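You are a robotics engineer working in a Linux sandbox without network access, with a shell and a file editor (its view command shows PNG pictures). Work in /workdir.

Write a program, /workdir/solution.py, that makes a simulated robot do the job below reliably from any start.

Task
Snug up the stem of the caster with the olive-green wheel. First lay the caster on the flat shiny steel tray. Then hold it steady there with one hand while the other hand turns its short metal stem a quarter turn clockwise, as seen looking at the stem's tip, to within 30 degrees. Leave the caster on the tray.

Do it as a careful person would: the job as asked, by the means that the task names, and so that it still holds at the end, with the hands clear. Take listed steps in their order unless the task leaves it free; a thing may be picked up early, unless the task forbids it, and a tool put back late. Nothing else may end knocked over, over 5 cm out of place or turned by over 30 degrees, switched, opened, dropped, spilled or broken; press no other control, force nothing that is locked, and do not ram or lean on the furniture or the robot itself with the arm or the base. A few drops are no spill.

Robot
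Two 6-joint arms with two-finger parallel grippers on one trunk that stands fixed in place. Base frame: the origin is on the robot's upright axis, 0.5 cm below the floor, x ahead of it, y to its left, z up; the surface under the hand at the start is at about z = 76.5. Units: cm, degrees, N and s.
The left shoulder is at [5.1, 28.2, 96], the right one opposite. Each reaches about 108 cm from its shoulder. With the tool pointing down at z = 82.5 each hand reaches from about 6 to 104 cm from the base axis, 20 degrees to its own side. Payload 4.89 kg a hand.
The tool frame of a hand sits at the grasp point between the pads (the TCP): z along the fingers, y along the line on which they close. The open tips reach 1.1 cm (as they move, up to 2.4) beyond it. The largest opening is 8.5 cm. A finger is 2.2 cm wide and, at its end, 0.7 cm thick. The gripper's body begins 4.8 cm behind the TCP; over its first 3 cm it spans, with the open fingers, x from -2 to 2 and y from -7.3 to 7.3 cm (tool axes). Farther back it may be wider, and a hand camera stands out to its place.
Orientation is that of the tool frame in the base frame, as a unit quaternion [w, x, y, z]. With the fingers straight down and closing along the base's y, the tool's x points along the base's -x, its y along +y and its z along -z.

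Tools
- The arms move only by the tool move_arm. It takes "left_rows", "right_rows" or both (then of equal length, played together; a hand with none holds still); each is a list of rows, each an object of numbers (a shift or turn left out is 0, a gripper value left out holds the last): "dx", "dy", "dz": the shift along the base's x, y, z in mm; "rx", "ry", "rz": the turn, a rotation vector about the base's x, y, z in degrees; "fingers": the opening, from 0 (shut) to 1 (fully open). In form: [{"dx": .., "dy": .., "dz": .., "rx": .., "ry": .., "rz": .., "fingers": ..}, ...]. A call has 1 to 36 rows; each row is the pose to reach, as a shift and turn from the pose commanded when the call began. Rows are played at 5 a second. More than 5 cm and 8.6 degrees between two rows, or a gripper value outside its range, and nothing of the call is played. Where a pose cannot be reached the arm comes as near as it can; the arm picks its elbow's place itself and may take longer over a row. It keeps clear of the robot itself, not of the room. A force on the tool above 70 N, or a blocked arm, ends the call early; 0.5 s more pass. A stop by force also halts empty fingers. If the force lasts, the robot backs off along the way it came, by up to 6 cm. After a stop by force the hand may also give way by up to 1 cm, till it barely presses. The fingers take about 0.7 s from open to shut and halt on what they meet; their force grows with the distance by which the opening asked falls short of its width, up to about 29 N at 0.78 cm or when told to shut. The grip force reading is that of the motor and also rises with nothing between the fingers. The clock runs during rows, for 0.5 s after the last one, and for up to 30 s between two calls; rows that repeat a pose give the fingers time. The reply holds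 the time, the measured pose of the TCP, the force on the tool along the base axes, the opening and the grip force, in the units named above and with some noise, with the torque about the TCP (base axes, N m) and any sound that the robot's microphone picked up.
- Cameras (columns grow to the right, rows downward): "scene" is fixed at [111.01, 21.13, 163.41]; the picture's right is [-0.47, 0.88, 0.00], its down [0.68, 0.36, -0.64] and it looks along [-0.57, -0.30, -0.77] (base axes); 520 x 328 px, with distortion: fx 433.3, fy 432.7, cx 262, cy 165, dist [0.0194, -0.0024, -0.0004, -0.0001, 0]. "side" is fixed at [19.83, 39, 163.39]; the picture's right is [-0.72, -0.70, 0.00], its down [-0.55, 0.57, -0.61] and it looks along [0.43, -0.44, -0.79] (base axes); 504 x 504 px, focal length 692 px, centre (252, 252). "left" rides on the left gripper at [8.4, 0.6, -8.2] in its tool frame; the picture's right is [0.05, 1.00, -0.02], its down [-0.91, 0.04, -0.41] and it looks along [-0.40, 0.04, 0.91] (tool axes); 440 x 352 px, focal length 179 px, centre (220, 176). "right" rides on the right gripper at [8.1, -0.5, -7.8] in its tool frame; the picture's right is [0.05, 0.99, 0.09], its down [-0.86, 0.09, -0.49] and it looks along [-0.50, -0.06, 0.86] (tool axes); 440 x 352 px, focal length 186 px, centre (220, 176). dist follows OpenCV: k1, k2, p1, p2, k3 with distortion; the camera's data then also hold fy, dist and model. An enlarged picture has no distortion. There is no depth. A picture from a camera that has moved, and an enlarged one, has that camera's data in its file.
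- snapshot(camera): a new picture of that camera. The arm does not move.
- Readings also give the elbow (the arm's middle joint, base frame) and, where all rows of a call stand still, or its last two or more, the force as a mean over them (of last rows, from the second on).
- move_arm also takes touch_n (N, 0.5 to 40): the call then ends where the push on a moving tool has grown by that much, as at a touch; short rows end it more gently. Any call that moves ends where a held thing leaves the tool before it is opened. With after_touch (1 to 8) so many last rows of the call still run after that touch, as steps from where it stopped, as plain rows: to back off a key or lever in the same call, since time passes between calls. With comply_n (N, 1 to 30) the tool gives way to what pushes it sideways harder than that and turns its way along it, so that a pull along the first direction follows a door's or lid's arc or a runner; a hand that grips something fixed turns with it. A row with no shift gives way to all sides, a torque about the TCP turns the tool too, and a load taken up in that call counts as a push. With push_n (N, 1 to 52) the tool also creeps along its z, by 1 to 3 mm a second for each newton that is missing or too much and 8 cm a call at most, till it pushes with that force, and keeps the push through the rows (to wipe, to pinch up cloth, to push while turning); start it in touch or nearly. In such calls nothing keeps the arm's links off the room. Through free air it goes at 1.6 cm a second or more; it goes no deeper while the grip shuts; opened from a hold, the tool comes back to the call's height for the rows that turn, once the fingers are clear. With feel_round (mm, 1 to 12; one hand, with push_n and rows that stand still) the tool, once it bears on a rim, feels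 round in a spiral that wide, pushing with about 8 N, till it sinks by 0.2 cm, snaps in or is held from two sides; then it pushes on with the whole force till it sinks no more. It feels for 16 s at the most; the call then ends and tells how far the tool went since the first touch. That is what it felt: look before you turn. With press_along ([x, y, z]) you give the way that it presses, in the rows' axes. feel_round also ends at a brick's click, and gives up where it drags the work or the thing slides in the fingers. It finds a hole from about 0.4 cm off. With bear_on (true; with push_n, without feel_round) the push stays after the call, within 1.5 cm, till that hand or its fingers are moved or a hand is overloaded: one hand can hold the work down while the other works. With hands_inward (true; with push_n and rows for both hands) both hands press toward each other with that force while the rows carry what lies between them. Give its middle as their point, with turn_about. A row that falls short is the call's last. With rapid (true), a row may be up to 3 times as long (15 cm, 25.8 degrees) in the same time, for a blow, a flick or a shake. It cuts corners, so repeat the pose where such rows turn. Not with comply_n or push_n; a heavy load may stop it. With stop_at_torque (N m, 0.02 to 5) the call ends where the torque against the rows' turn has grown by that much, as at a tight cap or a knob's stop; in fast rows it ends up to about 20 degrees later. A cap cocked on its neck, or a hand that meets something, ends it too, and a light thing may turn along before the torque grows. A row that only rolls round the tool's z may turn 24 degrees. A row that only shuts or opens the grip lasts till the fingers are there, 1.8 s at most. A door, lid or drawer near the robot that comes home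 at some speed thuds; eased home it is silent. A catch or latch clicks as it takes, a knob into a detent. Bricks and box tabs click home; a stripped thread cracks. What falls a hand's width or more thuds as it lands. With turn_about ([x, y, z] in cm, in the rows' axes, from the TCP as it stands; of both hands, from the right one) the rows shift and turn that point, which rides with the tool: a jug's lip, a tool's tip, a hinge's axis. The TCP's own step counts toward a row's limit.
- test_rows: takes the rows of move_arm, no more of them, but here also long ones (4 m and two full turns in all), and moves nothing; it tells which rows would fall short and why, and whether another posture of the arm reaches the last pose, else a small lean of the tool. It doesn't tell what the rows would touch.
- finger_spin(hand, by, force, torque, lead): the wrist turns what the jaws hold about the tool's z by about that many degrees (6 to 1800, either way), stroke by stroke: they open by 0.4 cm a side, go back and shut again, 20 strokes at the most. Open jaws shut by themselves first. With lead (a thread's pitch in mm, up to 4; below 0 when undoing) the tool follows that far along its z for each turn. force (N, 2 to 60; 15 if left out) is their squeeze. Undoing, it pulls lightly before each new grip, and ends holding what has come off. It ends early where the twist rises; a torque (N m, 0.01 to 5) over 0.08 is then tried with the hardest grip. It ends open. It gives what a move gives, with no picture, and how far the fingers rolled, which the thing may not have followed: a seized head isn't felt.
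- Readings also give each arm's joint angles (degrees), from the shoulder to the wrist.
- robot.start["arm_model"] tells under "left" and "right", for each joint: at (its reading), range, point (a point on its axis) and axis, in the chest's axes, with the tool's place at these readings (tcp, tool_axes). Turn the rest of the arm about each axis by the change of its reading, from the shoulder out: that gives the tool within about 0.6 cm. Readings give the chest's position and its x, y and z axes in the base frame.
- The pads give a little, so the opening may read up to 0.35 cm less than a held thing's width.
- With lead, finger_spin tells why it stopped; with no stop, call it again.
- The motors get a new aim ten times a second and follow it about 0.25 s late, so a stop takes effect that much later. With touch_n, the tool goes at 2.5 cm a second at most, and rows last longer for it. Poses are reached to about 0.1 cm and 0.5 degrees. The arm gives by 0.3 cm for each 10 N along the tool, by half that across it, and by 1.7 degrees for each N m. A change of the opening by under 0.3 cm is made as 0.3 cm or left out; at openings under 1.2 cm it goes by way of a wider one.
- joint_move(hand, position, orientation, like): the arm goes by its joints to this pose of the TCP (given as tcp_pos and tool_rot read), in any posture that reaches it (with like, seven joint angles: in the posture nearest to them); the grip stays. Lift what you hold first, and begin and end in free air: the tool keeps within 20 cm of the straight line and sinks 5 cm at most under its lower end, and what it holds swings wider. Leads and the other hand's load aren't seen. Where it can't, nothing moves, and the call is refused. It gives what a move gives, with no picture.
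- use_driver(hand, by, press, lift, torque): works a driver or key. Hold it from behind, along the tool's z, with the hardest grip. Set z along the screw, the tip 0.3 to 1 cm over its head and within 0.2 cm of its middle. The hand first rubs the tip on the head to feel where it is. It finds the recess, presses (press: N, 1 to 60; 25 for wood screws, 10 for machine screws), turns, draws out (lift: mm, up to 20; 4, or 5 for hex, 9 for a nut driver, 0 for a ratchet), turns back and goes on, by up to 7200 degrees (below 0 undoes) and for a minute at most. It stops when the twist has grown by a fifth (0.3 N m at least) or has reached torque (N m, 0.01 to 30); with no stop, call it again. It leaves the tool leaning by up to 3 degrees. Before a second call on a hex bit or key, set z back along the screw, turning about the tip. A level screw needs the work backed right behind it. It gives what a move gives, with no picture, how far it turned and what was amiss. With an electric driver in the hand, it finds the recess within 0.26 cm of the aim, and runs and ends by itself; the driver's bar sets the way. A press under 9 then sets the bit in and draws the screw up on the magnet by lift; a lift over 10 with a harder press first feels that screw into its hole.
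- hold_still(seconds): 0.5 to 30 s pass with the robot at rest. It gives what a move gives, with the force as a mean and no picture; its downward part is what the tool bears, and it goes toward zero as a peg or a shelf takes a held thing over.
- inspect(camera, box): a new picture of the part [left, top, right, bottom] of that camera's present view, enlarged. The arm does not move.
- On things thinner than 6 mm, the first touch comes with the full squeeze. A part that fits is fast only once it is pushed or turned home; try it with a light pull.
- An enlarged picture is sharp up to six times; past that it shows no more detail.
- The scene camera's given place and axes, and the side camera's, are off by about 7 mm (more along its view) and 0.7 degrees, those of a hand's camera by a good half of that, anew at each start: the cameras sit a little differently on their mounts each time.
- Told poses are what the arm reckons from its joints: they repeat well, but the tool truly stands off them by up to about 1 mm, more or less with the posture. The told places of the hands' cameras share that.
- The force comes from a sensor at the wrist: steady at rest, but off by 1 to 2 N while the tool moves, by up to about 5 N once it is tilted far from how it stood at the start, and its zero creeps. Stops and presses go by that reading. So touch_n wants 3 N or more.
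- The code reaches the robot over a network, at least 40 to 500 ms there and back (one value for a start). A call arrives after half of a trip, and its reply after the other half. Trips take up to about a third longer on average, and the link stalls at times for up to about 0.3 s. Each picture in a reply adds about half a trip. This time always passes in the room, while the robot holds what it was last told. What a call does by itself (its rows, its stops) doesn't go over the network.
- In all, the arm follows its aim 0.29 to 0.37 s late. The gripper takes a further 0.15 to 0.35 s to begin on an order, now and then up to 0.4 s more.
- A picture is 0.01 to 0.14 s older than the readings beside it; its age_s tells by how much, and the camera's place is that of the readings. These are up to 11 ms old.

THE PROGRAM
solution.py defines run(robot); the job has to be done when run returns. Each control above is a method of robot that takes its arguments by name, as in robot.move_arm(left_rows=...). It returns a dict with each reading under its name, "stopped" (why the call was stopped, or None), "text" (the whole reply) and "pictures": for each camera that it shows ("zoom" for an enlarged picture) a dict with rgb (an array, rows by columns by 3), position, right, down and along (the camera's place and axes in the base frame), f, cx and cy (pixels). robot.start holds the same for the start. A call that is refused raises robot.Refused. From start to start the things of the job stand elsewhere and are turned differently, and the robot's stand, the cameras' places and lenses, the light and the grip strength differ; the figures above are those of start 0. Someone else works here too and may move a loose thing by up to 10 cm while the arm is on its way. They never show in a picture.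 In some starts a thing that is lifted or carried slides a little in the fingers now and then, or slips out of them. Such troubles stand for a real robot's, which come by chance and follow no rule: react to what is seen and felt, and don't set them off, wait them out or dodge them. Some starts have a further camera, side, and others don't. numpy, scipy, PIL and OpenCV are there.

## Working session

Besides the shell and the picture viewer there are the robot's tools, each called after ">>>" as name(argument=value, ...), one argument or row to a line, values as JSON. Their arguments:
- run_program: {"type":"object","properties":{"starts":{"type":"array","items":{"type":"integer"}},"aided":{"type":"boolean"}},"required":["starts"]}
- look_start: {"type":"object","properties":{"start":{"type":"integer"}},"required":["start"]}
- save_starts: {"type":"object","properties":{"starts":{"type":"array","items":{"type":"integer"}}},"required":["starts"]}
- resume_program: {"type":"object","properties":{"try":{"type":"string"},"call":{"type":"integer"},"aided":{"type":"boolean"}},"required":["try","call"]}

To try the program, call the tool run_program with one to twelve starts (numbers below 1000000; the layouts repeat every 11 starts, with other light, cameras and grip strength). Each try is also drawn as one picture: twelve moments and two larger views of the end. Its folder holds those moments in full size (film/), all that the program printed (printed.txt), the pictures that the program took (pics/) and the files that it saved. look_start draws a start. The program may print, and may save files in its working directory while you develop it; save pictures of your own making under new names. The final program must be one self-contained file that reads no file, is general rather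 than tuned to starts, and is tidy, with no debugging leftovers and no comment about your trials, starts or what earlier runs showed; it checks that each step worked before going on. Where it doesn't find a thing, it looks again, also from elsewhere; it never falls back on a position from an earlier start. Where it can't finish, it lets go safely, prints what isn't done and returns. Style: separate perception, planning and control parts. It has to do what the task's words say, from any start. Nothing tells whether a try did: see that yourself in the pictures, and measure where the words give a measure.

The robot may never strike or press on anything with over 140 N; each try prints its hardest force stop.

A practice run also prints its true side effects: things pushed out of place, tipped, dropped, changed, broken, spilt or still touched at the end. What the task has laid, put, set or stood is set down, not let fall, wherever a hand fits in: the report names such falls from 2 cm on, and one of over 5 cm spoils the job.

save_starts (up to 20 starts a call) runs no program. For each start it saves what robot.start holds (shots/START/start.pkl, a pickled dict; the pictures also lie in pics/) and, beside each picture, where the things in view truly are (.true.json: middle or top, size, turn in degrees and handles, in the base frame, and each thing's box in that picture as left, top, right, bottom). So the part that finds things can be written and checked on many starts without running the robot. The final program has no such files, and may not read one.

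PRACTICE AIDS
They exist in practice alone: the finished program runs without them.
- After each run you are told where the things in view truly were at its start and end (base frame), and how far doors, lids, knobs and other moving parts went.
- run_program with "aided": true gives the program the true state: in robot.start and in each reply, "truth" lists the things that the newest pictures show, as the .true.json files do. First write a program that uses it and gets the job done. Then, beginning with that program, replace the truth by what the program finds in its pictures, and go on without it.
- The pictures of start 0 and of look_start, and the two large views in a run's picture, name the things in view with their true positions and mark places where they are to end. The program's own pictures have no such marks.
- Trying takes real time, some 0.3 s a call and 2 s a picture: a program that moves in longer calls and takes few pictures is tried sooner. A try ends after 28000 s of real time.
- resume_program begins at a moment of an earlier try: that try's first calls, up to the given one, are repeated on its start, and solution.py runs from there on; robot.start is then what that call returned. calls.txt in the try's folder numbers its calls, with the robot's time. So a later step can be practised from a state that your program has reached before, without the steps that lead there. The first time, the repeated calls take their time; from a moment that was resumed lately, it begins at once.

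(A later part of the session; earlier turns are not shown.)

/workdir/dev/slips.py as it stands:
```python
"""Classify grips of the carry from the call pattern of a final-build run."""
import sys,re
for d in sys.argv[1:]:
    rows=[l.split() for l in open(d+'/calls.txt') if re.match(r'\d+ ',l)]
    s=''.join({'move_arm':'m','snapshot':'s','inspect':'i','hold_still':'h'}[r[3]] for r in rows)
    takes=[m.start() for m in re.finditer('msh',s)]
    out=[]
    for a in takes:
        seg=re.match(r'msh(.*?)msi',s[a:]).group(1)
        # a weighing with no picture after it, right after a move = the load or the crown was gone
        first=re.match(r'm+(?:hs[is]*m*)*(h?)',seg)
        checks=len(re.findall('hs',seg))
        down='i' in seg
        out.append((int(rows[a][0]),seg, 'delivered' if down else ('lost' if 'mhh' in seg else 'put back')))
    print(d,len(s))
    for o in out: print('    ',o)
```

View /workdir/tmp/slips.png

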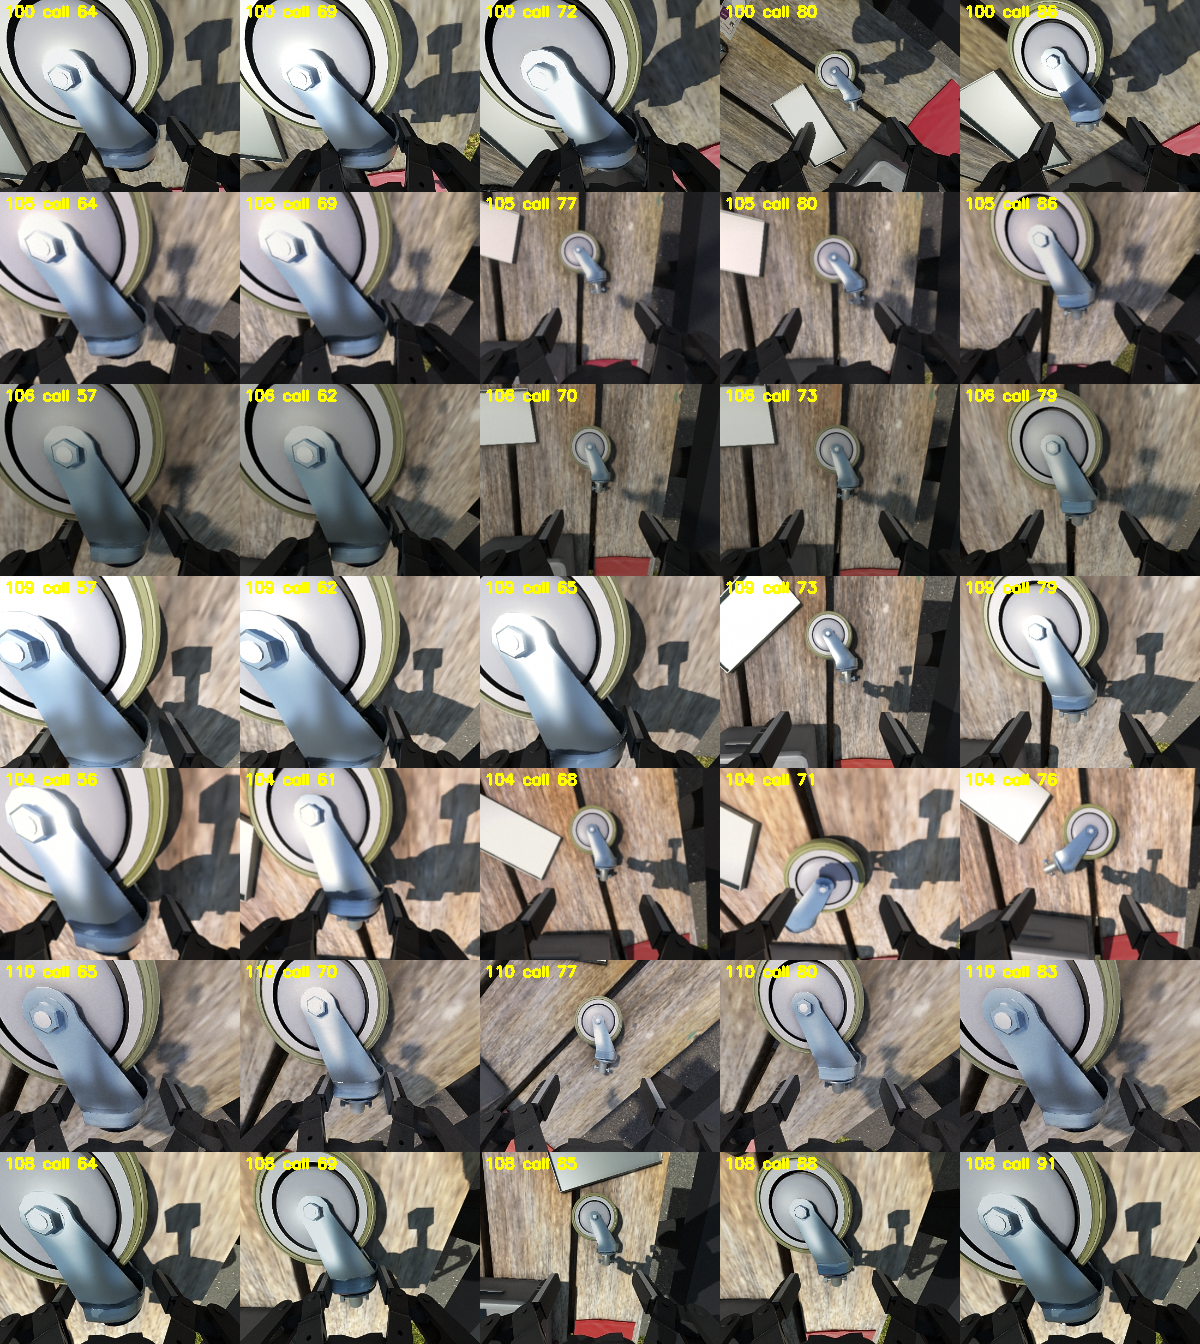

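>>> run_program(
  starts=[2001,13578,24690,35713,46829,57931,68047,79153,180269,391375,602481,913597],
)

```text
start 2001: the program ran to its end; ended at 335 s after 152 calls; force stops 0; side effects: none; picture: runs/015_start2001/film.png
truly, at the start (base frame, cm): swivel caster middle [45.7, 4.8, 79.3], turned 14.0 degrees; steel tray inside top [72.6, -3.2, 76.4], turned -47.0 degrees; caster stem middle [43.4, 10.9, 79.3], turned to 0.0 degrees (shut 0.0, open 360.0); fifty cent push bar middle [70.7, -27.0, 78.2], slid to -0.0 (shut 0.0, open 5.8); fifty cent coin slide middle [74.5, -26.8, 79.4], turned -86.0 degrees; agitator cap bag middle [53.6, -39.1, 76.7], turned -88.0 degrees; agitator cap bag middle [45.3, -29.3, 76.8], turned -58.0 degrees; seventy-five cent push bar middle [72.1, -39.8, 78.2], slid to -0.0 (shut 0.0, open 5.8); sale box middle [65.9, 46.3, 82.3], turned -85.0 degrees; seventy-five cent coin slide middle [76.0, -39.6, 79.4], turned -87.0 degrees; agitator cap bag middle [54.3, -45.6, 77.1], turned -88.0 degrees; steel tray middle [72.6, -3.2, 76.8], turned -47.0 degrees; caster wheel middle [49.0, 1.9, 79.3], turned to -0.0 degrees (shut 0.0, open 360.0); clutch spring bag middle [67.7, -53.9, 77.2], turned -88.0 degrees; microfibre cloth middle [36.3, 48.8, 76.5], its own corners [[25.1, 58.6, 76.5], [26.3, 38.1, 76.5], [46.9, 39.3, 76.5], [45.7, 59.7, 76.6]], 100% lying open; drive block bag middle [74.5, -53.1, 77.5], turned -88.0 degrees
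truly, at the end (base frame, cm): swivel caster middle [73.1, -4.3, 79.5], turned 109.0 degrees; steel tray inside top [72.6, -3.2, 76.4], turned -47.0 degrees; caster stem middle [67.2, -7.1, 79.5], turned to -91.0 degrees (shut 0.0, open 360.0); agitator cap bag middle [53.6, -39.1, 76.7], turned -88.0 degrees; microfibre cloth middle [36.3, 48.8, 76.5], its own corners [[25.1, 58.6, 76.5], [26.3, 38.1, 76.5], [46.9, 39.3, 76.5], [45.7, 59.7, 76.6]], 100% lying open; agitator cap bag middle [54.3, -45.6, 77.1], turned -88.0 degrees; agitator cap bag middle [45.3, -29.3, 76.8], turned -58.0 degrees; sale box middle [65.9, 46.3, 82.3], turned -85.0 degrees; clutch spring bag middle [67.7, -53.9, 77.2], turned -88.0 degrees; seventy-five cent push bar middle [72.1, -39.8, 78.2], slid to -0.0 (shut 0.0, open 5.8)
truly, parts that move: caster stem turns from 0 (shut) to 360 (open) degrees: 0 at the start, -91 to 0.4 on the way, -91 at the end; fifty cent push bar slides from 0 (shut) to 58 (open) mm: -0 at the start, -0 to -0 on the way, -0 at the end; seventy-five cent push bar slides from 0 (shut) to 58 (open) mm: -0 at the start, -0 to -0 on the way, -0 at the end; caster wheel turns from 0 (shut) to 360 (open) degrees: -0 at the start, -0 to 22.3 on the way, 22 at the end
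Done: the caster lies on the tray, its stem turned 92 degrees clockwise.

start 13578: the program ran to its end; ended at 383 s after 157 calls; force stops 0; side effects: none; picture: runs/015_start13578/film.png
truly, at the start (base frame, cm): swivel caster middle [47.4, 2.2, 79.2], turned -13.0 degrees; steel tray inside top [87.3, -20.2, 76.4], turned 49.0 degrees; caster stem middle [48.1, 8.7, 79.2], turned to 0.0 degrees (shut 0.0, open 360.0); caster wheel middle [48.9, -1.8, 79.2], turned to -0.0 degrees (shut 0.0, open 360.0); agitator cap bag middle [41.8, -32.1, 76.7], turned -59.0 degrees; fifty cent push bar middle [66.5, -34.9, 78.1], slid to -0.0 (shut 0.0, open 5.8); fifty cent coin slide middle [70.3, -35.7, 79.3], turned -101.0 degrees; sale box middle [76.0, 44.5, 82.2], turned -94.0 degrees; agitator cap bag middle [47.6, -43.6, 76.7], turned -97.0 degrees; microfibre cloth middle [44.3, 45.8, 76.5], its own corners [[34.7, 57.3, 76.5], [32.8, 36.9, 76.5], [53.3, 34.9, 76.5], [55.3, 55.2, 76.5]], 100% lying open; seventy-five cent push bar middle [65.8, -47.3, 78.1], slid to -0.0 (shut 0.0, open 5.8); agitator cap bag middle [47.3, -50.2, 77.1], turned -97.0 degrees; seventy-five cent coin slide middle [69.6, -47.6, 79.3], turned -96.0 degrees; steel tray middle [87.3, -20.2, 76.7], turned 49.0 degrees
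truly, at the end (base frame, cm): swivel caster middle [84.3, -19.0, 79.4], turned 28.0 degrees; steel tray inside top [87.3, -20.2, 76.4], turned 49.0 degrees; caster stem middle [80.6, -13.7, 79.4], turned to -90.4 degrees (shut 0.0, open 360.0); agitator cap bag middle [47.6, -43.6, 76.7], turned -97.0 degrees; microfibre cloth middle [44.3, 45.8, 76.5], its own corners [[34.7, 57.3, 76.5], [32.8, 36.9, 76.5], [53.3, 34.9, 76.5], [55.3, 55.2, 76.5]], 100% lying open; agitator cap bag middle [47.3, -50.2, 77.1], turned -97.0 degrees; agitator cap bag middle [41.8, -32.1, 76.7], turned -59.0 degrees; seventy-five cent push bar middle [65.8, -47.3, 78.1], slid to -0.0 (shut 0.0, open 5.8); fifty cent push bar middle [66.5, -34.9, 78.1], slid to -0.0 (shut 0.0, open 5.8); clutch spring bag middle [59.3, -60.4, 77.2], turned -97.0 degrees; seventy-five cent coin slide middle [69.6, -47.6, 79.3], turned -96.0 degrees; fifty cent coin slide middle [70.3, -35.7, 79.3], turned -101.0 degrees
truly, parts that move: caster stem turns from 0 (shut) to 360 (open) degrees: 0 at the start, -90.4 to 0 on the way, -90.4 at the end; caster wheel turns from 0 (shut) to 360 (open) degrees: -0 at the start, -1.4 to 4.3 on the way, -1.3 at the end; fifty cent push bar slides from 0 (shut) to 58 (open) mm: -0 at the start, -0 to -0 on the way, -0 at the end; seventy-five cent push bar slides from 0 (shut) to 58 (open) mm: -0 at the start, -0 to -0 on the way, -0 at the end; pump pulley turns from 0 (shut) to 360 (open) degrees: 0 at the start, 0 to 0 on the way, 0 at the end
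Done: the caster lies on the tray, its stem turned 92 degrees clockwise.

start 24690: the program ran to its end; ended at 367 s after 146 calls; force stops 0; side effects: none; picture: runs/015_start24690/film.png
truly, at the start (base frame, cm): swivel caster middle [47.4, -3.2, 79.4], turned -14.0 degrees; steel tray inside top [81.3, -16.6, 76.5], turned 73.0 degrees; caster stem middle [48.2, 3.2, 79.4], turned to 0.0 degrees (shut 0.0, open 360.0); fifty cent push bar middle [71.4, -41.4, 78.3], slid to -0.0 (shut 0.0, open 5.8); fifty cent coin slide middle [75.2, -41.7, 79.5], turned -95.0 degrees; seventy-five cent push bar middle [67.2, -52.2, 78.3], slid to -0.0 (shut 0.0, open 5.8); seventy-five cent coin slide middle [71.1, -52.4, 79.5], turned -93.0 degrees; agitator cap bag middle [47.0, -37.3, 76.9], turned -100.0 degrees; agitator cap bag middle [48.2, -50.2, 76.9], turned -88.0 degrees; sale box middle [72.2, 39.0, 82.4], turned -96.0 degrees; agitator cap bag middle [48.9, -55.9, 77.2], turned -94.0 degrees; pump pulley middle [88.4, -57.3, 88.8], turned to 0.0 degrees (shut 0.0, open 360.0); clutch spring bag middle [61.3, -65.6, 77.3], turned -94.0 degrees; drive block bag middle [68.1, -65.7, 77.6], turned -94.0 degrees; caster wheel middle [48.9, -7.2, 79.4], turned to -0.0 degrees (shut 0.0, open 360.0); steel tray middle [81.3, -16.6, 76.9], turned 73.0 degrees
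truly, at the end (base frame, cm): swivel caster middle [80.6, -17.4, 79.6], turned 49.0 degrees; steel tray inside top [81.3, -16.6, 76.5], turned 73.0 degrees; caster stem middle [75.2, -13.8, 79.6], turned to -91.1 degrees (shut 0.0, open 360.0); microfibre cloth middle [41.5, 39.8, 76.6], its own corners [[31.4, 50.8, 76.6], [30.4, 30.4, 76.6], [50.9, 29.3, 76.6], [52.0, 49.7, 76.7]], 100% lying open; agitator cap bag middle [47.0, -37.3, 76.9], turned -100.0 degrees; agitator cap bag middle [48.2, -50.2, 76.9], turned -88.0 degrees; agitator cap bag middle [48.9, -55.9, 77.2], turned -94.0 degrees; sale box middle [72.2, 39.0, 82.4], turned -96.0 degrees; seventy-five cent push bar middle [67.2, -52.2, 78.3], slid to -0.0 (shut 0.0, open 5.8); fifty cent push bar middle [71.4, -41.4, 78.3], slid to -0.0 (shut 0.0, open 5.8); seventy-five cent coin slide middle [71.1, -52.4, 79.5], turned -93.0 degrees
truly, parts that move: caster stem turns from 0 (shut) to 360 (open) degrees: 0 at the start, -91.2 to 0.4 on the way, -91.1 at the end; fifty cent push bar slides from 0 (shut) to 58 (open) mm: -0 at the start, -0 to -0 on the way, -0 at the end; seventy-five cent push bar slides from 0 (shut) to 58 (open) mm: -0 at the start, -0 to -0 on the way, -0 at the end; pump pulley turns from 0 (shut) to 360 (open) degrees: 0 at the start, 0 to 0 on the way, 0 at the end; caster wheel turns from 0 (shut) to 360 (open) degrees: -0 at the start, -0.8 to 3.1 on the way, 2.7 at the end
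Done: the caster lies on the tray, its stem turned 93 degrees clockwise.

start 35713: the program ran to its end; ended at 384 s after 162 calls; force stops 0; side effects: none; picture: runs/015_start35713/film.png
truly, at the start (base frame, cm): swivel caster middle [46.1, 1.7, 79.0], turned 15.0 degrees; steel tray inside top [80.9, -9.8, 76.2], turned 95.0 degrees; caster stem middle [43.7, 7.7, 79.0], turned to 0.0 degrees (shut 0.0, open 360.0); caster wheel middle [49.4, -1.1, 79.0], turned to -0.0 degrees (shut 0.0, open 360.0); agitator cap bag middle [44.2, -32.7, 76.6], turned -104.0 degrees; sale box middle [69.3, 45.6, 82.0], turned -87.0 degrees; fifty cent push bar middle [68.3, -34.0, 77.9], slid to -0.0 (shut 0.0, open 5.8); microfibre cloth middle [38.1, 46.2, 76.3], its own corners [[27.5, 56.7, 76.3], [27.5, 36.2, 76.3], [48.0, 36.0, 76.3], [48.2, 56.5, 76.4]], 100% lying open; fifty cent coin slide middle [72.1, -34.2, 79.2], turned -93.0 degrees; agitator cap bag middle [49.6, -42.6, 76.5], turned -92.0 degrees; seventy-five cent push bar middle [68.1, -44.6, 77.9], slid to -0.0 (shut 0.0, open 5.8); steel tray middle [80.9, -9.8, 76.6], turned 95.0 degrees; seventy-five cent coin slide middle [71.9, -44.6, 79.2], turned -90.0 degrees; agitator cap bag middle [49.9, -49.2, 76.9], turned -92.0 degrees
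truly, at the end (base frame, cm): swivel caster middle [78.5, -12.2, 79.2], turned 91.0 degrees; steel tray inside top [80.9, -9.8, 76.2], turned 95.0 degrees; caster stem middle [72.0, -13.1, 79.2], turned to -91.2 degrees (shut 0.0, open 360.0); agitator cap bag middle [49.6, -42.6, 76.5], turned -92.0 degrees; microfibre cloth middle [38.1, 46.2, 76.3], its own corners [[27.5, 56.7, 76.3], [27.5, 36.2, 76.3], [48.0, 36.0, 76.3], [48.2, 56.5, 76.4]], 100% lying open; agitator cap bag middle [44.2, -32.7, 76.6], turned -104.0 degrees; agitator cap bag middle [49.9, -49.2, 76.9], turned -92.0 degrees; sale box middle [69.3, 45.6, 82.0], turned -87.0 degrees; seventy-five cent push bar middle [68.1, -44.6, 77.9], slid to -0.0 (shut 0.0, open 5.8); clutch spring bag middle [62.7, -58.3, 77.0], turned -92.0 degrees; fifty cent push bar middle [68.3, -34.0, 77.9], slid to -0.0 (shut 0.0, open 5.8); seventy-five cent coin slide middle [71.9, -44.6, 79.2], turned -90.0 degrees; fifty cent coin slide middle [72.1, -34.2, 79.2], turned -93.0 degrees
truly, parts that move: caster stem turns from 0 (shut) to 360 (open) degrees: 0 at the start, -91.2 to 0.4 on the way, -91.2 at the end; caster wheel turns from 0 (shut) to 360 (open) degrees: -0 at the start, -0 to 17.7 on the way, 14.7 at the end; fifty cent push bar slides from 0 (shut) to 58 (open) mm: -0 at the start, -0 to -0 on the way, -0 at the end; seventy-five cent push bar slides from 0 (shut) to 58 (open) mm: -0 at the start, -0 to -0 on the way, -0 at the end; pump pulley turns from 0 (shut) to 360 (open) degrees: 0 at the start, 0 to 0 on the way, 0 at the end
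Done: the caster lies on the tray, its stem turned 91 degrees clockwise.

start 46829: the program ran to its end; ended at 324 s after 142 calls; force stops 0; side effects: none; picture: runs/015_start46829/film.png
truly, at the start (base frame, cm): swivel caster middle [44.2, 4.7, 79.3], turned 14.0 degrees; steel tray inside top [68.0, -4.3, 76.5], turned -64.0 degrees; caster stem middle [41.9, 10.7, 79.3], turned to 0.0 degrees (shut 0.0, open 360.0); caster wheel middle [47.4, 1.8, 79.3], turned to -0.0 degrees (shut 0.0, open 360.0); steel tray middle [68.0, -4.3, 76.8], turned -64.0 degrees; agitator cap bag middle [47.3, -29.1, 76.8], turned -123.0 degrees; sale box middle [63.4, 52.4, 82.3], turned -86.0 degrees; fifty cent push bar middle [68.4, -28.8, 78.2], slid to -0.0 (shut 0.0, open 5.8); fifty cent coin slide middle [72.3, -28.9, 79.5], turned -91.0 degrees; agitator cap bag middle [51.9, -40.1, 76.8], turned -86.0 degrees; seventy-five cent push bar middle [70.5, -40.1, 78.2], slid to -0.0 (shut 0.0, open 5.8); seventy-five cent coin slide middle [74.3, -39.8, 79.5], turned -85.0 degrees; microfibre cloth middle [31.3, 47.0, 76.6], its own corners [[19.7, 56.4, 76.6], [21.7, 36.0, 76.6], [42.2, 38.0, 76.6], [40.2, 58.3, 76.7]], 100% lying open; agitator cap bag middle [51.5, -47.7, 77.2], turned -99.0 degrees
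truly, at the end (base frame, cm): swivel caster middle [68.1, -5.5, 79.5], turned 92.0 degrees; steel tray inside top [68.0, -4.3, 76.5], turned -64.0 degrees; caster stem middle [61.6, -6.4, 79.5], turned to -90.6 degrees (shut 0.0, open 360.0); agitator cap bag middle [51.9, -40.1, 76.8], turned -86.0 degrees; agitator cap bag middle [51.5, -47.7, 77.2], turned -99.0 degrees; agitator cap bag middle [47.3, -29.1, 76.8], turned -123.0 degrees; microfibre cloth middle [31.3, 47.0, 76.6], its own corners [[19.7, 56.4, 76.6], [21.7, 36.0, 76.6], [42.2, 38.0, 76.6], [40.2, 58.3, 76.7]], 100% lying open; sale box middle [63.4, 52.4, 82.3], turned -86.0 degrees; clutch spring bag middle [66.6, -54.3, 77.3], turned -86.0 degrees; seventy-five cent push bar middle [70.5, -40.1, 78.2], slid to -0.0 (shut 0.0, open 5.8); fifty cent push bar middle [68.4, -28.8, 78.2], slid to -0.0 (shut 0.0, open 5.8)
truly, parts that move: caster stem turns from 0 (shut) to 360 (open) degrees: 0 at the start, -90.6 to 0 on the way, -90.6 at the end; caster wheel turns from 0 (shut) to 360 (open) degrees: -0 at the start, -1.8 to 2.1 on the way, 1.8 at the end; fifty cent push bar slides from 0 (shut) to 58 (open) mm: -0 at the start, -0 to -0 on the way, -0 at the end; seventy-five cent push bar slides from 0 (shut) to 58 (open) mm: -0 at the start, -0 to -0 on the way, -0 at the end
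Done: the caster lies on the tray, its stem turned 90 degrees clockwise.

start 57931: the program ran to its end; ended at 342 s after 142 calls; force stops 0; side effects: none; picture: runs/015_start57931/film.png
truly, at the start (base frame, cm): swivel caster middle [47.0, 9.2, 79.0], turned -11.0 degrees; steel tray inside top [73.3, 1.9, 76.2], turned 52.0 degrees; caster stem middle [47.5, 15.7, 79.0], turned to 0.0 degrees (shut 0.0, open 360.0); agitator cap bag middle [50.6, -24.5, 76.5], turned -91.0 degrees; fifty cent push bar middle [71.4, -23.8, 77.9], slid to -0.0 (shut 0.0, open 5.8); agitator cap bag middle [55.7, -35.7, 76.5], turned -85.0 degrees; sale box middle [65.7, 53.9, 82.0], turned -97.0 degrees; fifty cent coin slide middle [75.1, -23.0, 79.2], turned -78.0 degrees; caster wheel middle [48.7, 5.2, 79.0], turned to -0.0 degrees (shut 0.0, open 360.0); agitator cap bag middle [55.9, -42.6, 76.9], turned -76.0 degrees; seventy-five cent push bar middle [74.3, -35.6, 77.9], slid to -0.0 (shut 0.0, open 5.8); microfibre cloth middle [34.3, 51.3, 76.3], its own corners [[22.7, 60.5, 76.3], [24.9, 40.2, 76.3], [45.3, 42.3, 76.3], [43.2, 62.6, 76.4]], 100% lying open; seventy-five cent coin slide middle [78.1, -35.2, 79.2], turned -84.0 degrees; steel tray middle [73.3, 1.9, 76.5], turned 52.0 degrees
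truly, at the end (base frame, cm): swivel caster middle [71.9, 0.6, 79.2], turned 43.0 degrees; steel tray inside top [73.3, 1.9, 76.2], turned 52.0 degrees; caster stem middle [67.0, 4.8, 79.2], turned to -90.4 degrees (shut 0.0, open 360.0); agitator cap bag middle [55.9, -42.6, 76.9], turned -76.0 degrees; agitator cap bag middle [55.7, -35.7, 76.5], turned -85.0 degrees; microfibre cloth middle [34.3, 51.3, 76.3], its own corners [[22.7, 60.5, 76.3], [24.9, 40.2, 76.3], [45.3, 42.3, 76.3], [43.2, 62.6, 76.4]], 100% lying open; sale box middle [65.7, 53.9, 82.0], turned -97.0 degrees; agitator cap bag middle [50.6, -24.5, 76.5], turned -91.0 degrees; clutch spring bag middle [70.5, -49.8, 77.0], turned -85.0 degrees
truly, parts that move: caster stem turns from 0 (shut) to 360 (open) degrees: 0 at the start, -90.4 to 0 on the way, -90.4 at the end; fifty cent push bar slides from 0 (shut) to 58 (open) mm: -0 at the start, -0 to -0 on the way, -0 at the end; caster wheel turns from 0 (shut) to 360 (open) degrees: -0 at the start, -4.1 to 0.1 on the way, -4.1 at the end; seventy-five cent push bar slides from 0 (shut) to 58 (open) mm: -0 at the start, -0 to -0 on the way, -0 at the end; pump pulley turns from 0 (shut) to 360 (open) degrees: 0 at the start, 0 to 0 on the way, 0 at the end
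Done: the caster lies on the tray, its stem turned 92 degrees clockwise.

start 68047: the program ran to its end; ended at 361 s after 146 calls; force stops 0; side effects: none; picture: runs/015_start68047/film.png
truly, at the start (base frame, cm): swivel caster middle [45.0, 9.2, 79.1], turned -8.0 degrees; steel tray inside top [65.7, 16.7, 76.3], turned -20.0 degrees; caster stem middle [45.2, 15.7, 79.1], turned to 0.0 degrees (shut 0.0, open 360.0); caster wheel middle [46.9, 5.3, 79.1], turned to -0.0 degrees (shut 0.0, open 360.0); sale box middle [66.2, 54.7, 82.1], turned -85.0 degrees; agitator cap bag middle [49.8, -24.6, 76.7], turned -115.0 degrees; fifty cent push bar middle [69.5, -24.6, 78.0], slid to -0.0 (shut 0.0, open 5.8); fifty cent coin slide middle [73.3, -24.9, 79.3], turned -95.0 degrees; microfibre cloth middle [34.1, 51.2, 76.4], its own corners [[22.6, 60.8, 76.4], [24.3, 40.4, 76.4], [44.8, 41.9, 76.4], [43.2, 62.3, 76.5]], 100% lying open; steel tray middle [65.7, 16.7, 76.7], turned -20.0 degrees; agitator cap bag middle [53.1, -36.3, 76.7], turned -87.0 degrees; seventy-five cent push bar middle [71.6, -36.7, 78.0], slid to -0.0 (shut 0.0, open 5.8); seventy-five cent coin slide middle [75.5, -36.4, 79.3], turned -86.0 degrees
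truly, at the end (base frame, cm): swivel caster middle [67.5, 15.9, 79.3], turned 148.0 degrees; steel tray inside top [65.7, 16.7, 76.3], turned -20.0 degrees; caster stem middle [64.7, 10.1, 79.3], turned to -91.5 degrees (shut 0.0, open 360.0); agitator cap bag middle [47.8, -44.5, 77.0], turned -82.0 degrees; agitator cap bag middle [53.1, -36.3, 76.7], turned -87.0 degrees; microfibre cloth middle [34.1, 51.2, 76.4], its own corners [[22.6, 60.8, 76.4], [24.3, 40.4, 76.4], [44.8, 41.9, 76.4], [43.2, 62.3, 76.5]], 100% lying open; agitator cap bag middle [49.8, -24.6, 76.7], turned -115.0 degrees; sale box middle [66.2, 54.7, 82.1], turned -85.0 degrees; clutch spring bag middle [67.5, -50.8, 77.1], turned -87.0 degrees; seventy-five cent push bar middle [71.6, -36.7, 78.0], slid to -0.0 (shut 0.0, open 5.8)
truly, parts that move: caster stem turns from 0 (shut) to 360 (open) degrees: 0 at the start, -91.5 to 0.6 on the way, -91.5 at the end; caster wheel turns from 0 (shut) to 360 (open) degrees: -0 at the start, -0 to 18 on the way, 17.6 at the end; fifty cent push bar slides from 0 (shut) to 58 (open) mm: -0 at the start, -0 to -0 on the way, -0 at the end; seventy-five cent push bar slides from 0 (shut) to 58 (open) mm: -0 at the start, -0 to -0 on the way, -0 at the end; pump pulley turns from 0 (shut) to 360 (open) degrees: 0 at the start, 0 to 0 on the way, 0 at the end
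Done: the caster lies on the tray, its stem turned 93 degrees clockwise.

start 79153: the program ran to its end; ended at 414 s after 168 calls; force stops 0; side effects: none; picture: runs/015_start79153/film.png
truly, at the start (base frame, cm): swivel caster middle [50.1, 7.0, 79.7], turned 16.0 degrees; steel tray inside top [88.1, -0.1, 76.9], turned 6.0 degrees; caster stem middle [47.6, 13.0, 79.7], turned to 0.0 degrees (shut 0.0, open 360.0); agitator cap bag middle [55.5, -26.6, 77.2], turned -86.0 degrees; caster wheel middle [53.4, 4.3, 79.7], turned to -0.0 degrees (shut 0.0, open 360.0); sale box middle [68.4, 54.2, 82.7], turned -83.0 degrees; microfibre cloth middle [36.4, 49.5, 77.0], its own corners [[24.6, 58.7, 77.0], [27.0, 38.4, 77.0], [47.5, 40.7, 77.0], [45.1, 61.0, 77.0]], 100% lying open; agitator cap bag middle [58.5, -37.2, 77.2], turned -85.0 degrees; fifty cent push bar middle [80.3, -22.5, 78.6], slid to -0.0 (shut 0.0, open 5.8); fifty cent coin slide middle [84.1, -22.7, 79.8], turned -94.0 degrees; agitator cap bag middle [59.6, -43.7, 77.6], turned -85.0 degrees; seventy-five cent push bar middle [77.1, -36.9, 78.6], slid to -0.0 (shut 0.0, open 5.8)
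truly, at the end (base frame, cm): swivel caster middle [89.2, -3.2, 79.9], turned 160.0 degrees; steel tray inside top [88.1, -0.2, 76.9], turned 6.0 degrees; caster stem middle [87.7, -9.5, 79.9], turned to -89.2 degrees (shut 0.0, open 360.0); microfibre cloth middle [36.4, 49.5, 77.0], its own corners [[24.6, 58.7, 77.0], [27.0, 38.4, 77.0], [47.5, 40.7, 77.0], [45.1, 61.0, 77.0]], 100% lying open; agitator cap bag middle [58.5, -37.2, 77.2], turned -85.0 degrees; agitator cap bag middle [59.6, -43.7, 77.6], turned -85.0 degrees; agitator cap bag middle [55.5, -26.6, 77.2], turned -86.0 degrees; sale box middle [68.4, 54.2, 82.7], turned -83.0 degrees
truly, parts that move: caster stem turns from 0 (shut) to 360 (open) degrees: 0 at the start, -89.2 to 0.2 on the way, -89.2 at the end; caster wheel turns from 0 (shut) to 360 (open) degrees: -0 at the start, -0 to 11 on the way, 10.9 at the end; fifty cent push bar slides from 0 (shut) to 58 (open) mm: -0 at the start, -0 to -0 on the way, -0 at the end; seventy-five cent push bar slides from 0 (shut) to 58 (open) mm: -0 at the start, -0 to -0 on the way, -0 at the end; pump pulley turns from 0 (shut) to 360 (open) degrees: 0 at the start, 0 to 0 on the way, 0 at the end
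Done: the caster lies on the tray, its stem turned 90 degrees clockwise.

start 180269: the program ran to its end; ended at 381 s after 146 calls; force stops 0; side effects: none; picture: runs/015_start180269/film.png
truly, at the start (base frame, cm): swivel caster middle [45.0, 9.2, 79.6], turned -8.0 degrees; steel tray inside top [65.7, 16.7, 76.8], turned -20.0 degrees; caster stem middle [45.2, 15.7, 79.6], turned to 0.0 degrees (shut 0.0, open 360.0); fifty cent push bar middle [69.5, -24.6, 78.5], slid to -0.0 (shut 0.0, open 5.8); fifty cent coin slide middle [73.3, -24.9, 79.8], turned -95.0 degrees; sale box middle [66.2, 54.7, 82.6], turned -85.0 degrees; caster wheel middle [46.9, 5.3, 79.6], turned to -0.0 degrees (shut 0.0, open 360.0); agitator cap bag middle [49.8, -24.6, 77.1], turned -115.0 degrees; steel tray middle [65.7, 16.7, 77.2], turned -20.0 degrees; seventy-five cent push bar middle [71.6, -36.7, 78.5], slid to -0.0 (shut 0.0, open 5.8); seventy-five cent coin slide middle [75.5, -36.4, 79.8], turned -86.0 degrees; agitator cap bag middle [53.1, -36.3, 77.1], turned -87.0 degrees; microfibre cloth middle [34.1, 51.2, 76.9], its own corners [[22.6, 60.8, 76.9], [24.3, 40.4, 76.9], [44.8, 41.9, 76.9], [43.2, 62.3, 77.0]], 100% lying open; pump pulley middle [93.3, -39.0, 89.1], turned to 0.0 degrees (shut 0.0, open 360.0)
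truly, at the end (base frame, cm): swivel caster middle [67.3, 15.9, 79.8], turned 148.0 degrees; steel tray inside top [65.7, 16.7, 76.8], turned -20.0 degrees; caster stem middle [64.6, 10.0, 79.8], turned to -91.0 degrees (shut 0.0, open 360.0); agitator cap bag middle [47.8, -44.5, 77.5], turned -82.0 degrees; agitator cap bag middle [53.1, -36.3, 77.1], turned -87.0 degrees; microfibre cloth middle [34.1, 51.2, 76.9], its own corners [[22.6, 60.8, 76.9], [24.3, 40.4, 76.9], [44.8, 41.9, 76.9], [43.2, 62.3, 77.0]], 100% lying open; agitator cap bag middle [49.8, -24.6, 77.1], turned -115.0 degrees; sale box middle [66.2, 54.7, 82.6], turned -85.0 degrees; clutch spring bag middle [67.5, -50.8, 77.6], turned -87.0 degrees; seventy-five cent push bar middle [71.6, -36.7, 78.5], slid to -0.0 (shut 0.0, open 5.8)
truly, parts that move: caster stem turns from 0 (shut) to 360 (open) degrees: 0 at the start, -91 to 0 on the way, -91 at the end; fifty cent push bar slides from 0 (shut) to 58 (open) mm: -0 at the start, -0 to -0 on the way, -0 at the end; caster wheel turns from 0 (shut) to 360 (open) degrees: -0 at the start, -0.1 to 16.7 on the way, 16.6 at the end; seventy-five cent push bar slides from 0 (shut) to 58 (open) mm: -0 at the start, -0 to -0 on the way, -0 at the end; pump pulley turns from 0 (shut) to 360 (open) degrees: 0 at the start, 0 to 0 on the way, 0 at the end
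Done: the caster lies on the tray, its stem turned 93 degrees clockwise.

start 391375: the program ran to its end; ended at 399 s after 168 calls; force stops 0; side effects: none; picture: runs/015_start391375/film.png
truly, at the start (base frame, cm): swivel caster middle [47.4, -3.2, 79.8], turned -14.0 degrees; steel tray inside top [81.3, -16.6, 77.0], turned 73.0 degrees; caster stem middle [48.2, 3.2, 79.8], turned to 0.0 degrees (shut 0.0, open 360.0); agitator cap bag middle [47.0, -37.3, 77.3], turned -100.0 degrees; caster wheel middle [48.9, -7.2, 79.8], turned to -0.0 degrees (shut 0.0, open 360.0); sale box middle [72.2, 39.0, 82.8], turned -96.0 degrees; agitator cap bag middle [48.2, -50.2, 77.3], turned -88.0 degrees; microfibre cloth middle [41.5, 39.8, 77.1], its own corners [[31.4, 50.8, 77.1], [30.4, 30.4, 77.1], [50.9, 29.3, 77.1], [52.0, 49.7, 77.1]], 100% lying open; fifty cent push bar middle [71.4, -41.4, 78.7], slid to -0.0 (shut 0.0, open 5.8); agitator cap bag middle [48.9, -55.9, 77.7], turned -94.0 degrees; fifty cent coin slide middle [75.2, -41.7, 79.9], turned -95.0 degrees; seventy-five cent push bar middle [67.2, -52.2, 78.7], slid to -0.0 (shut 0.0, open 5.8)
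truly, at the end (base frame, cm): swivel caster middle [80.6, -17.4, 80.0], turned 50.0 degrees; steel tray inside top [81.3, -16.6, 77.0], turned 73.0 degrees; caster stem middle [75.2, -13.9, 80.0], turned to -93.1 degrees (shut 0.0, open 360.0); microfibre cloth middle [41.5, 39.8, 77.1], its own corners [[31.4, 50.8, 77.1], [30.4, 30.4, 77.1], [50.9, 29.3, 77.1], [52.0, 49.7, 77.1]], 100% lying open; agitator cap bag middle [47.0, -37.3, 77.3], turned -100.0 degrees; agitator cap bag middle [48.2, -50.2, 77.3], turned -88.0 degrees; agitator cap bag middle [48.9, -55.9, 77.7], turned -94.0 degrees; sale box middle [72.2, 39.0, 82.8], turned -96.0 degrees; seventy-five cent push bar middle [67.2, -52.2, 78.7], slid to -0.0 (shut 0.0, open 5.8); fifty cent push bar middle [71.4, -41.4, 78.7], slid to -0.0 (shut 0.0, open 5.8); seventy-five cent coin slide middle [71.1, -52.4, 79.9], turned -93.0 degrees
truly, parts that move: caster stem turns from 0 (shut) to 360 (open) degrees: 0 at the start, -93.1 to 0 on the way, -93.1 at the end; caster wheel turns from 0 (shut) to 360 (open) degrees: -0 at the start, -2.1 to 0.8 on the way, -2.1 at the end; fifty cent push bar slides from 0 (shut) to 58 (open) mm: -0 at the start, -0 to -0 on the way, -0 at the end; seventy-five cent push bar slides from 0 (shut) to 58 (open) mm: -0 at the start, -0 to -0 on the way, -0 at the end; pump pulley turns from 0 (shut) to 360 (open) degrees: 0 at the start, 0 to 0 on the way, 0 at the end
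Done: the caster lies on the tray, its stem turned 93 degrees clockwise.

start 602481: the program ran to its end; ended at 378 s after 154 calls; force stops 0; side effects: none; picture: runs/015_start602481/film.png
truly, at the start (base frame, cm): swivel caster middle [52.6, 5.4, 78.8], turned 1.0 degrees; steel tray inside top [76.9, -11.7, 76.0], turned 122.0 degrees; caster stem middle [51.8, 11.8, 78.8], turned to 0.0 degrees (shut 0.0, open 360.0); fifty cent push bar middle [74.5, -33.3, 77.7], slid to -0.0 (shut 0.0, open 5.8); agitator cap bag middle [50.4, -31.0, 76.4], turned -85.0 degrees; fifty cent coin slide middle [78.3, -33.7, 79.0], turned -96.0 degrees; agitator cap bag middle [55.4, -41.0, 76.3], turned -94.0 degrees; seventy-five cent push bar middle [73.8, -43.9, 77.7], slid to -0.0 (shut 0.0, open 5.8); seventy-five cent coin slide middle [77.6, -44.1, 79.0], turned -93.0 degrees; steel tray middle [76.9, -11.7, 76.4], turned 122.0 degrees; microfibre cloth middle [48.2, 48.2, 76.1], its own corners [[38.1, 59.2, 76.1], [37.0, 38.8, 76.1], [57.6, 37.6, 76.1], [58.7, 58.0, 76.2]], 100% lying open; agitator cap bag middle [50.3, -50.3, 76.7], turned -105.0 degrees; caster wheel middle [55.1, 1.8, 78.8], turned to -0.0 degrees (shut 0.0, open 360.0); sale box middle [78.4, 47.5, 81.8], turned -103.0 degrees; clutch spring bag middle [67.8, -57.3, 76.8], turned -94.0 degrees; pump pulley middle [94.9, -49.1, 88.3], turned to 0.0 degrees (shut 0.0, open 360.0)
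truly, at the end (base frame, cm): swivel caster middle [77.1, -12.8, 79.0], turned 99.0 degrees; steel tray inside top [76.9, -11.7, 76.0], turned 122.0 degrees; caster stem middle [70.8, -14.5, 79.0], turned to -90.7 degrees (shut 0.0, open 360.0); microfibre cloth middle [48.2, 48.2, 76.1], its own corners [[38.1, 59.2, 76.1], [37.0, 38.8, 76.1], [57.6, 37.6, 76.1], [58.7, 58.0, 76.2]], 100% lying open; agitator cap bag middle [50.3, -50.3, 76.7], turned -105.0 degrees; agitator cap bag middle [55.4, -41.0, 76.3], turned -94.0 degrees; agitator cap bag middle [50.4, -31.0, 76.4], turned -85.0 degrees
truly, parts that move: caster stem turns from 0 (shut) to 360 (open) degrees: 0 at the start, -90.7 to 0 on the way, -90.7 at the end; fifty cent push bar slides from 0 (shut) to 58 (open) mm: -0 at the start, -0 to -0 on the way, -0 at the end; seventy-five cent push bar slides from 0 (shut) to 58 (open) mm: -0 at the start, -0 to -0 on the way, -0 at the end; caster wheel turns from 0 (shut) to 360 (open) degrees: -0 at the start, -0 to 18.5 on the way, 18.3 at the end; pump pulley turns from 0 (shut) to 360 (open) degrees: 0 at the start, 0 to 0 on the way, 0 at the end
Done: the caster lies on the tray, its stem turned 91 degrees clockwise.

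start 913597: the program ran to its end; ended at 373 s after 149 calls; force stops 0; side effects: none; picture: runs/015_start913597/film.png
truly, at the start (base frame, cm): swivel caster middle [50.4, 2.3, 78.1], turned -19.0 degrees; steel tray inside top [77.1, -8.1, 75.2], turned 124.0 degrees; caster stem middle [51.9, 8.6, 78.1], turned to 0.0 degrees (shut 0.0, open 360.0); fifty cent push bar middle [72.9, -31.2, 77.0], slid to -0.0 (shut 0.0, open 5.8); fifty cent coin slide middle [76.5, -30.1, 78.2], turned -74.0 degrees; agitator cap bag middle [51.6, -33.4, 75.6], turned -82.0 degrees; steel tray middle [77.1, -8.1, 75.6], turned 124.0 degrees; seventy-five cent push bar middle [74.5, -42.6, 77.0], slid to -0.0 (shut 0.0, open 5.8); agitator cap bag middle [56.0, -41.2, 75.5], turned -90.0 degrees; seventy-five cent coin slide middle [78.4, -42.5, 78.2], turned -89.0 degrees; caster wheel middle [51.5, -1.9, 78.1], turned to -0.0 degrees (shut 0.0, open 360.0); agitator cap bag middle [56.5, -47.7, 75.9], turned -90.0 degrees; sale box middle [74.1, 47.7, 81.1], turned -88.0 degrees; pump pulley middle [96.5, -44.7, 87.5], turned to 0.0 degrees (shut 0.0, open 360.0); clutch spring bag middle [69.7, -56.5, 76.0], turned -90.0 degrees; drive block bag middle [76.5, -55.9, 76.3], turned -90.0 degrees
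truly, at the end (base frame, cm): swivel caster middle [77.6, -9.6, 78.3], turned 106.0 degrees; steel tray inside top [77.1, -8.1, 75.2], turned 124.0 degrees; caster stem middle [71.6, -12.2, 78.3], turned to -91.6 degrees (shut 0.0, open 360.0); microfibre cloth middle [41.6, 47.1, 75.3], its own corners [[30.7, 57.3, 75.3], [31.3, 36.8, 75.3], [51.9, 37.4, 75.3], [51.3, 57.8, 75.4]], 100% lying open; agitator cap bag middle [51.6, -33.4, 75.6], turned -82.0 degrees; agitator cap bag middle [56.0, -41.2, 75.5], turned -90.0 degrees; agitator cap bag middle [56.5, -47.7, 75.9], turned -90.0 degrees; sale box middle [74.1, 47.7, 81.1], turned -88.0 degrees
truly, parts that move: caster stem turns from 0 (shut) to 360 (open) degrees: 0 at the start, -91.6 to 0.2 on the way, -91.6 at the end; fifty cent push bar slides from 0 (shut) to 58 (open) mm: -0 at the start, -0 to -0 on the way, -0 at the end; seventy-five cent push bar slides from 0 (shut) to 58 (open) mm: -0 at the start, -0 to -0 on the way, -0 at the end; caster wheel turns from 0 (shut) to 360 (open) degrees: -0 at the start, -5.4 to 0.1 on the way, -1.4 at the end; pump pulley turns from 0 (shut) to 360 (open) degrees: 0 at the start, 0 to 0 on the way, 0 at the end
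Done: the caster lies on the tray, its stem turned 91 degrees clockwise.
```

```bash
cd /workdir && python3 dev/slips.py runs/015_* | grep -v "^$" | cut -c1-110; cmp solution.py runs/015_start913597/solution.py && cmp solution.py tmp/final_v1.py && echo same; ls runs/015_start2001/film; python3 - <<'E'
import glob,cv2,numpy as np,os
ims=[]
for d in sorted(glob.glob('/workdir/runs/01[45]_*')):
    f=sorted(glob.glob(d+'/pics/*zoom*.png'))[-1]
    im=cv2.resize(cv2.imread(f),(220,176)); cv2.putText(im,d.split('start')[1],(4,16),0,0.5,(0,255,255),2); ims.append(im)
ims.append(np.zeros_like(ims[0]))
cv2.imwrite('/workdir/tmp/ends.png',np.vstack([np.hstack(ims[k:k+6]) for k in range(0,24,6)]))
E
```

```text
runs/015_start13578 157
     (65, 'mmhsmhsmhsmhsmhsmhsmhsmhsimhsmhshmhmhmhmmm', 'delivered')
runs/015_start180269 146
     (55, 'mmhsmhsmhsmhsmhsmhsmhsmhsimhsmhshmhmhmmm', 'delivered')
runs/015_start2001 152
     (56, 'mmhsmhsmhsmhsmhsmhsmhsmhsmhsmhsimhsmhshmhmhmmm', 'delivered')
runs/015_start24690 146
     (55, 'mmhsmhsmhsmhsmhsmhsmhsimhsmhshmhmhmhmmm', 'delivered')
runs/015_start35713 162
     (56, 'mmhsmhsmhsmhsmhsmhsmhsmhsmhsmhsmhsimhsmhshmhmhmhmhmmm', 'delivered')
runs/015_start391375 168
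     (55, 'mmhsmhsmhhmmm', 'lost')
     (80, 'mmhsmhsmhsmhsmhsmhsimhsmhshmhmhmhmmm', 'delivered')
runs/015_start46829 142
     (55, 'mmhsmhsmhsmhsmhsmhsimhsmhshmhmhmhmmm', 'delivered')
runs/015_start57931 142
     (55, 'mmhsmhsmhsmhsmhsmhsimhsmhshmhmhmhmmm', 'delivered')
runs/015_start602481 154
     (56, 'mmhsmhsmhsmhsmhsmhsmhsmhsmhsmhsimhsmhshmhmhmmm', 'delivered')
runs/015_start68047 146
     (55, 'mmhsmhsmhsmhsmhsmhsmhsmhsimhsmhshmhmhmmm', 'delivered')
runs/015_start79153 168
     (55, 'mmhsmhsmhsmhsmhsmhsmhsmhsmhsmhsmhsisimhsmhshmhmhmhmmm', 'delivered')
runs/015_start913597 149
     (55, 'mmhsmhsmhsmhsmhsmhsmhsmhsmhsimhsmhshmhmhmmm', 'delivered')
same
00_0s.png
01_22s.png
02_42s.png
03_78s.png
04_98s.png
05_118s.png
06_142s.png
07_173s.png
08_205s.png
09_250s.png
10_299s.png
11_335s.png
```

View /workdir/tmp/ends.png

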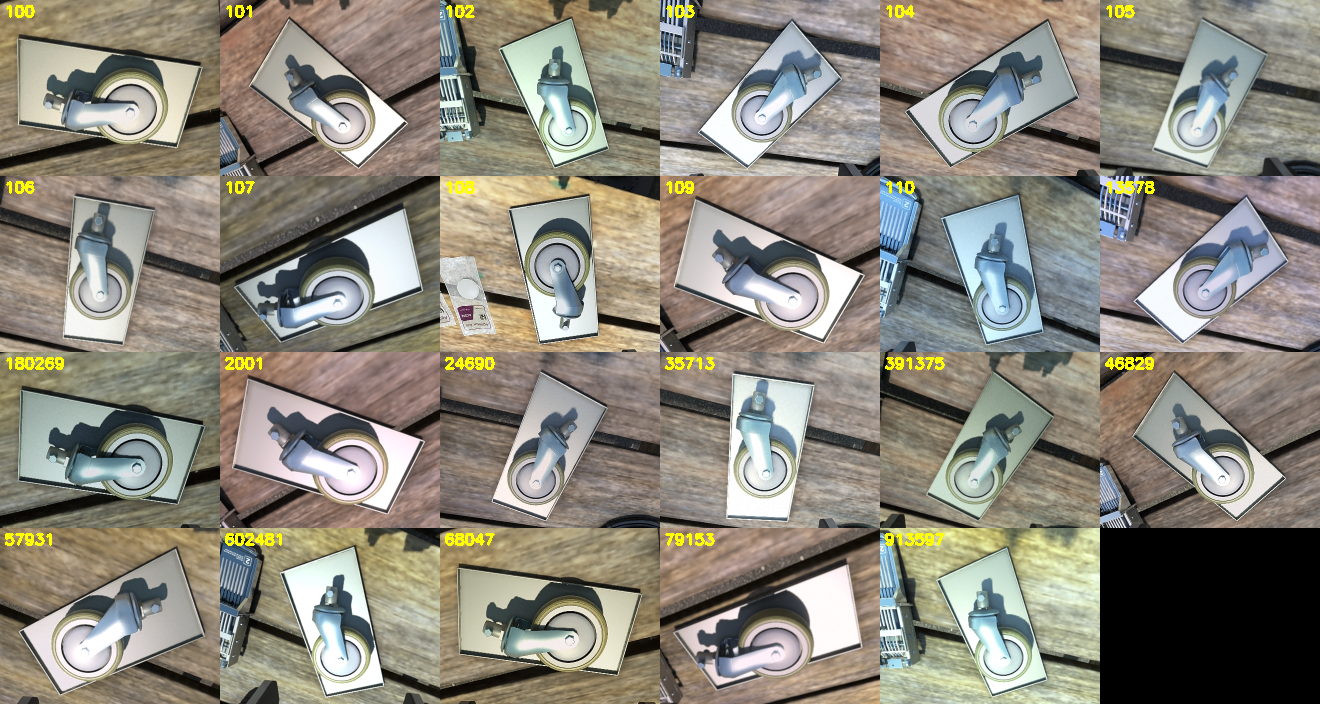

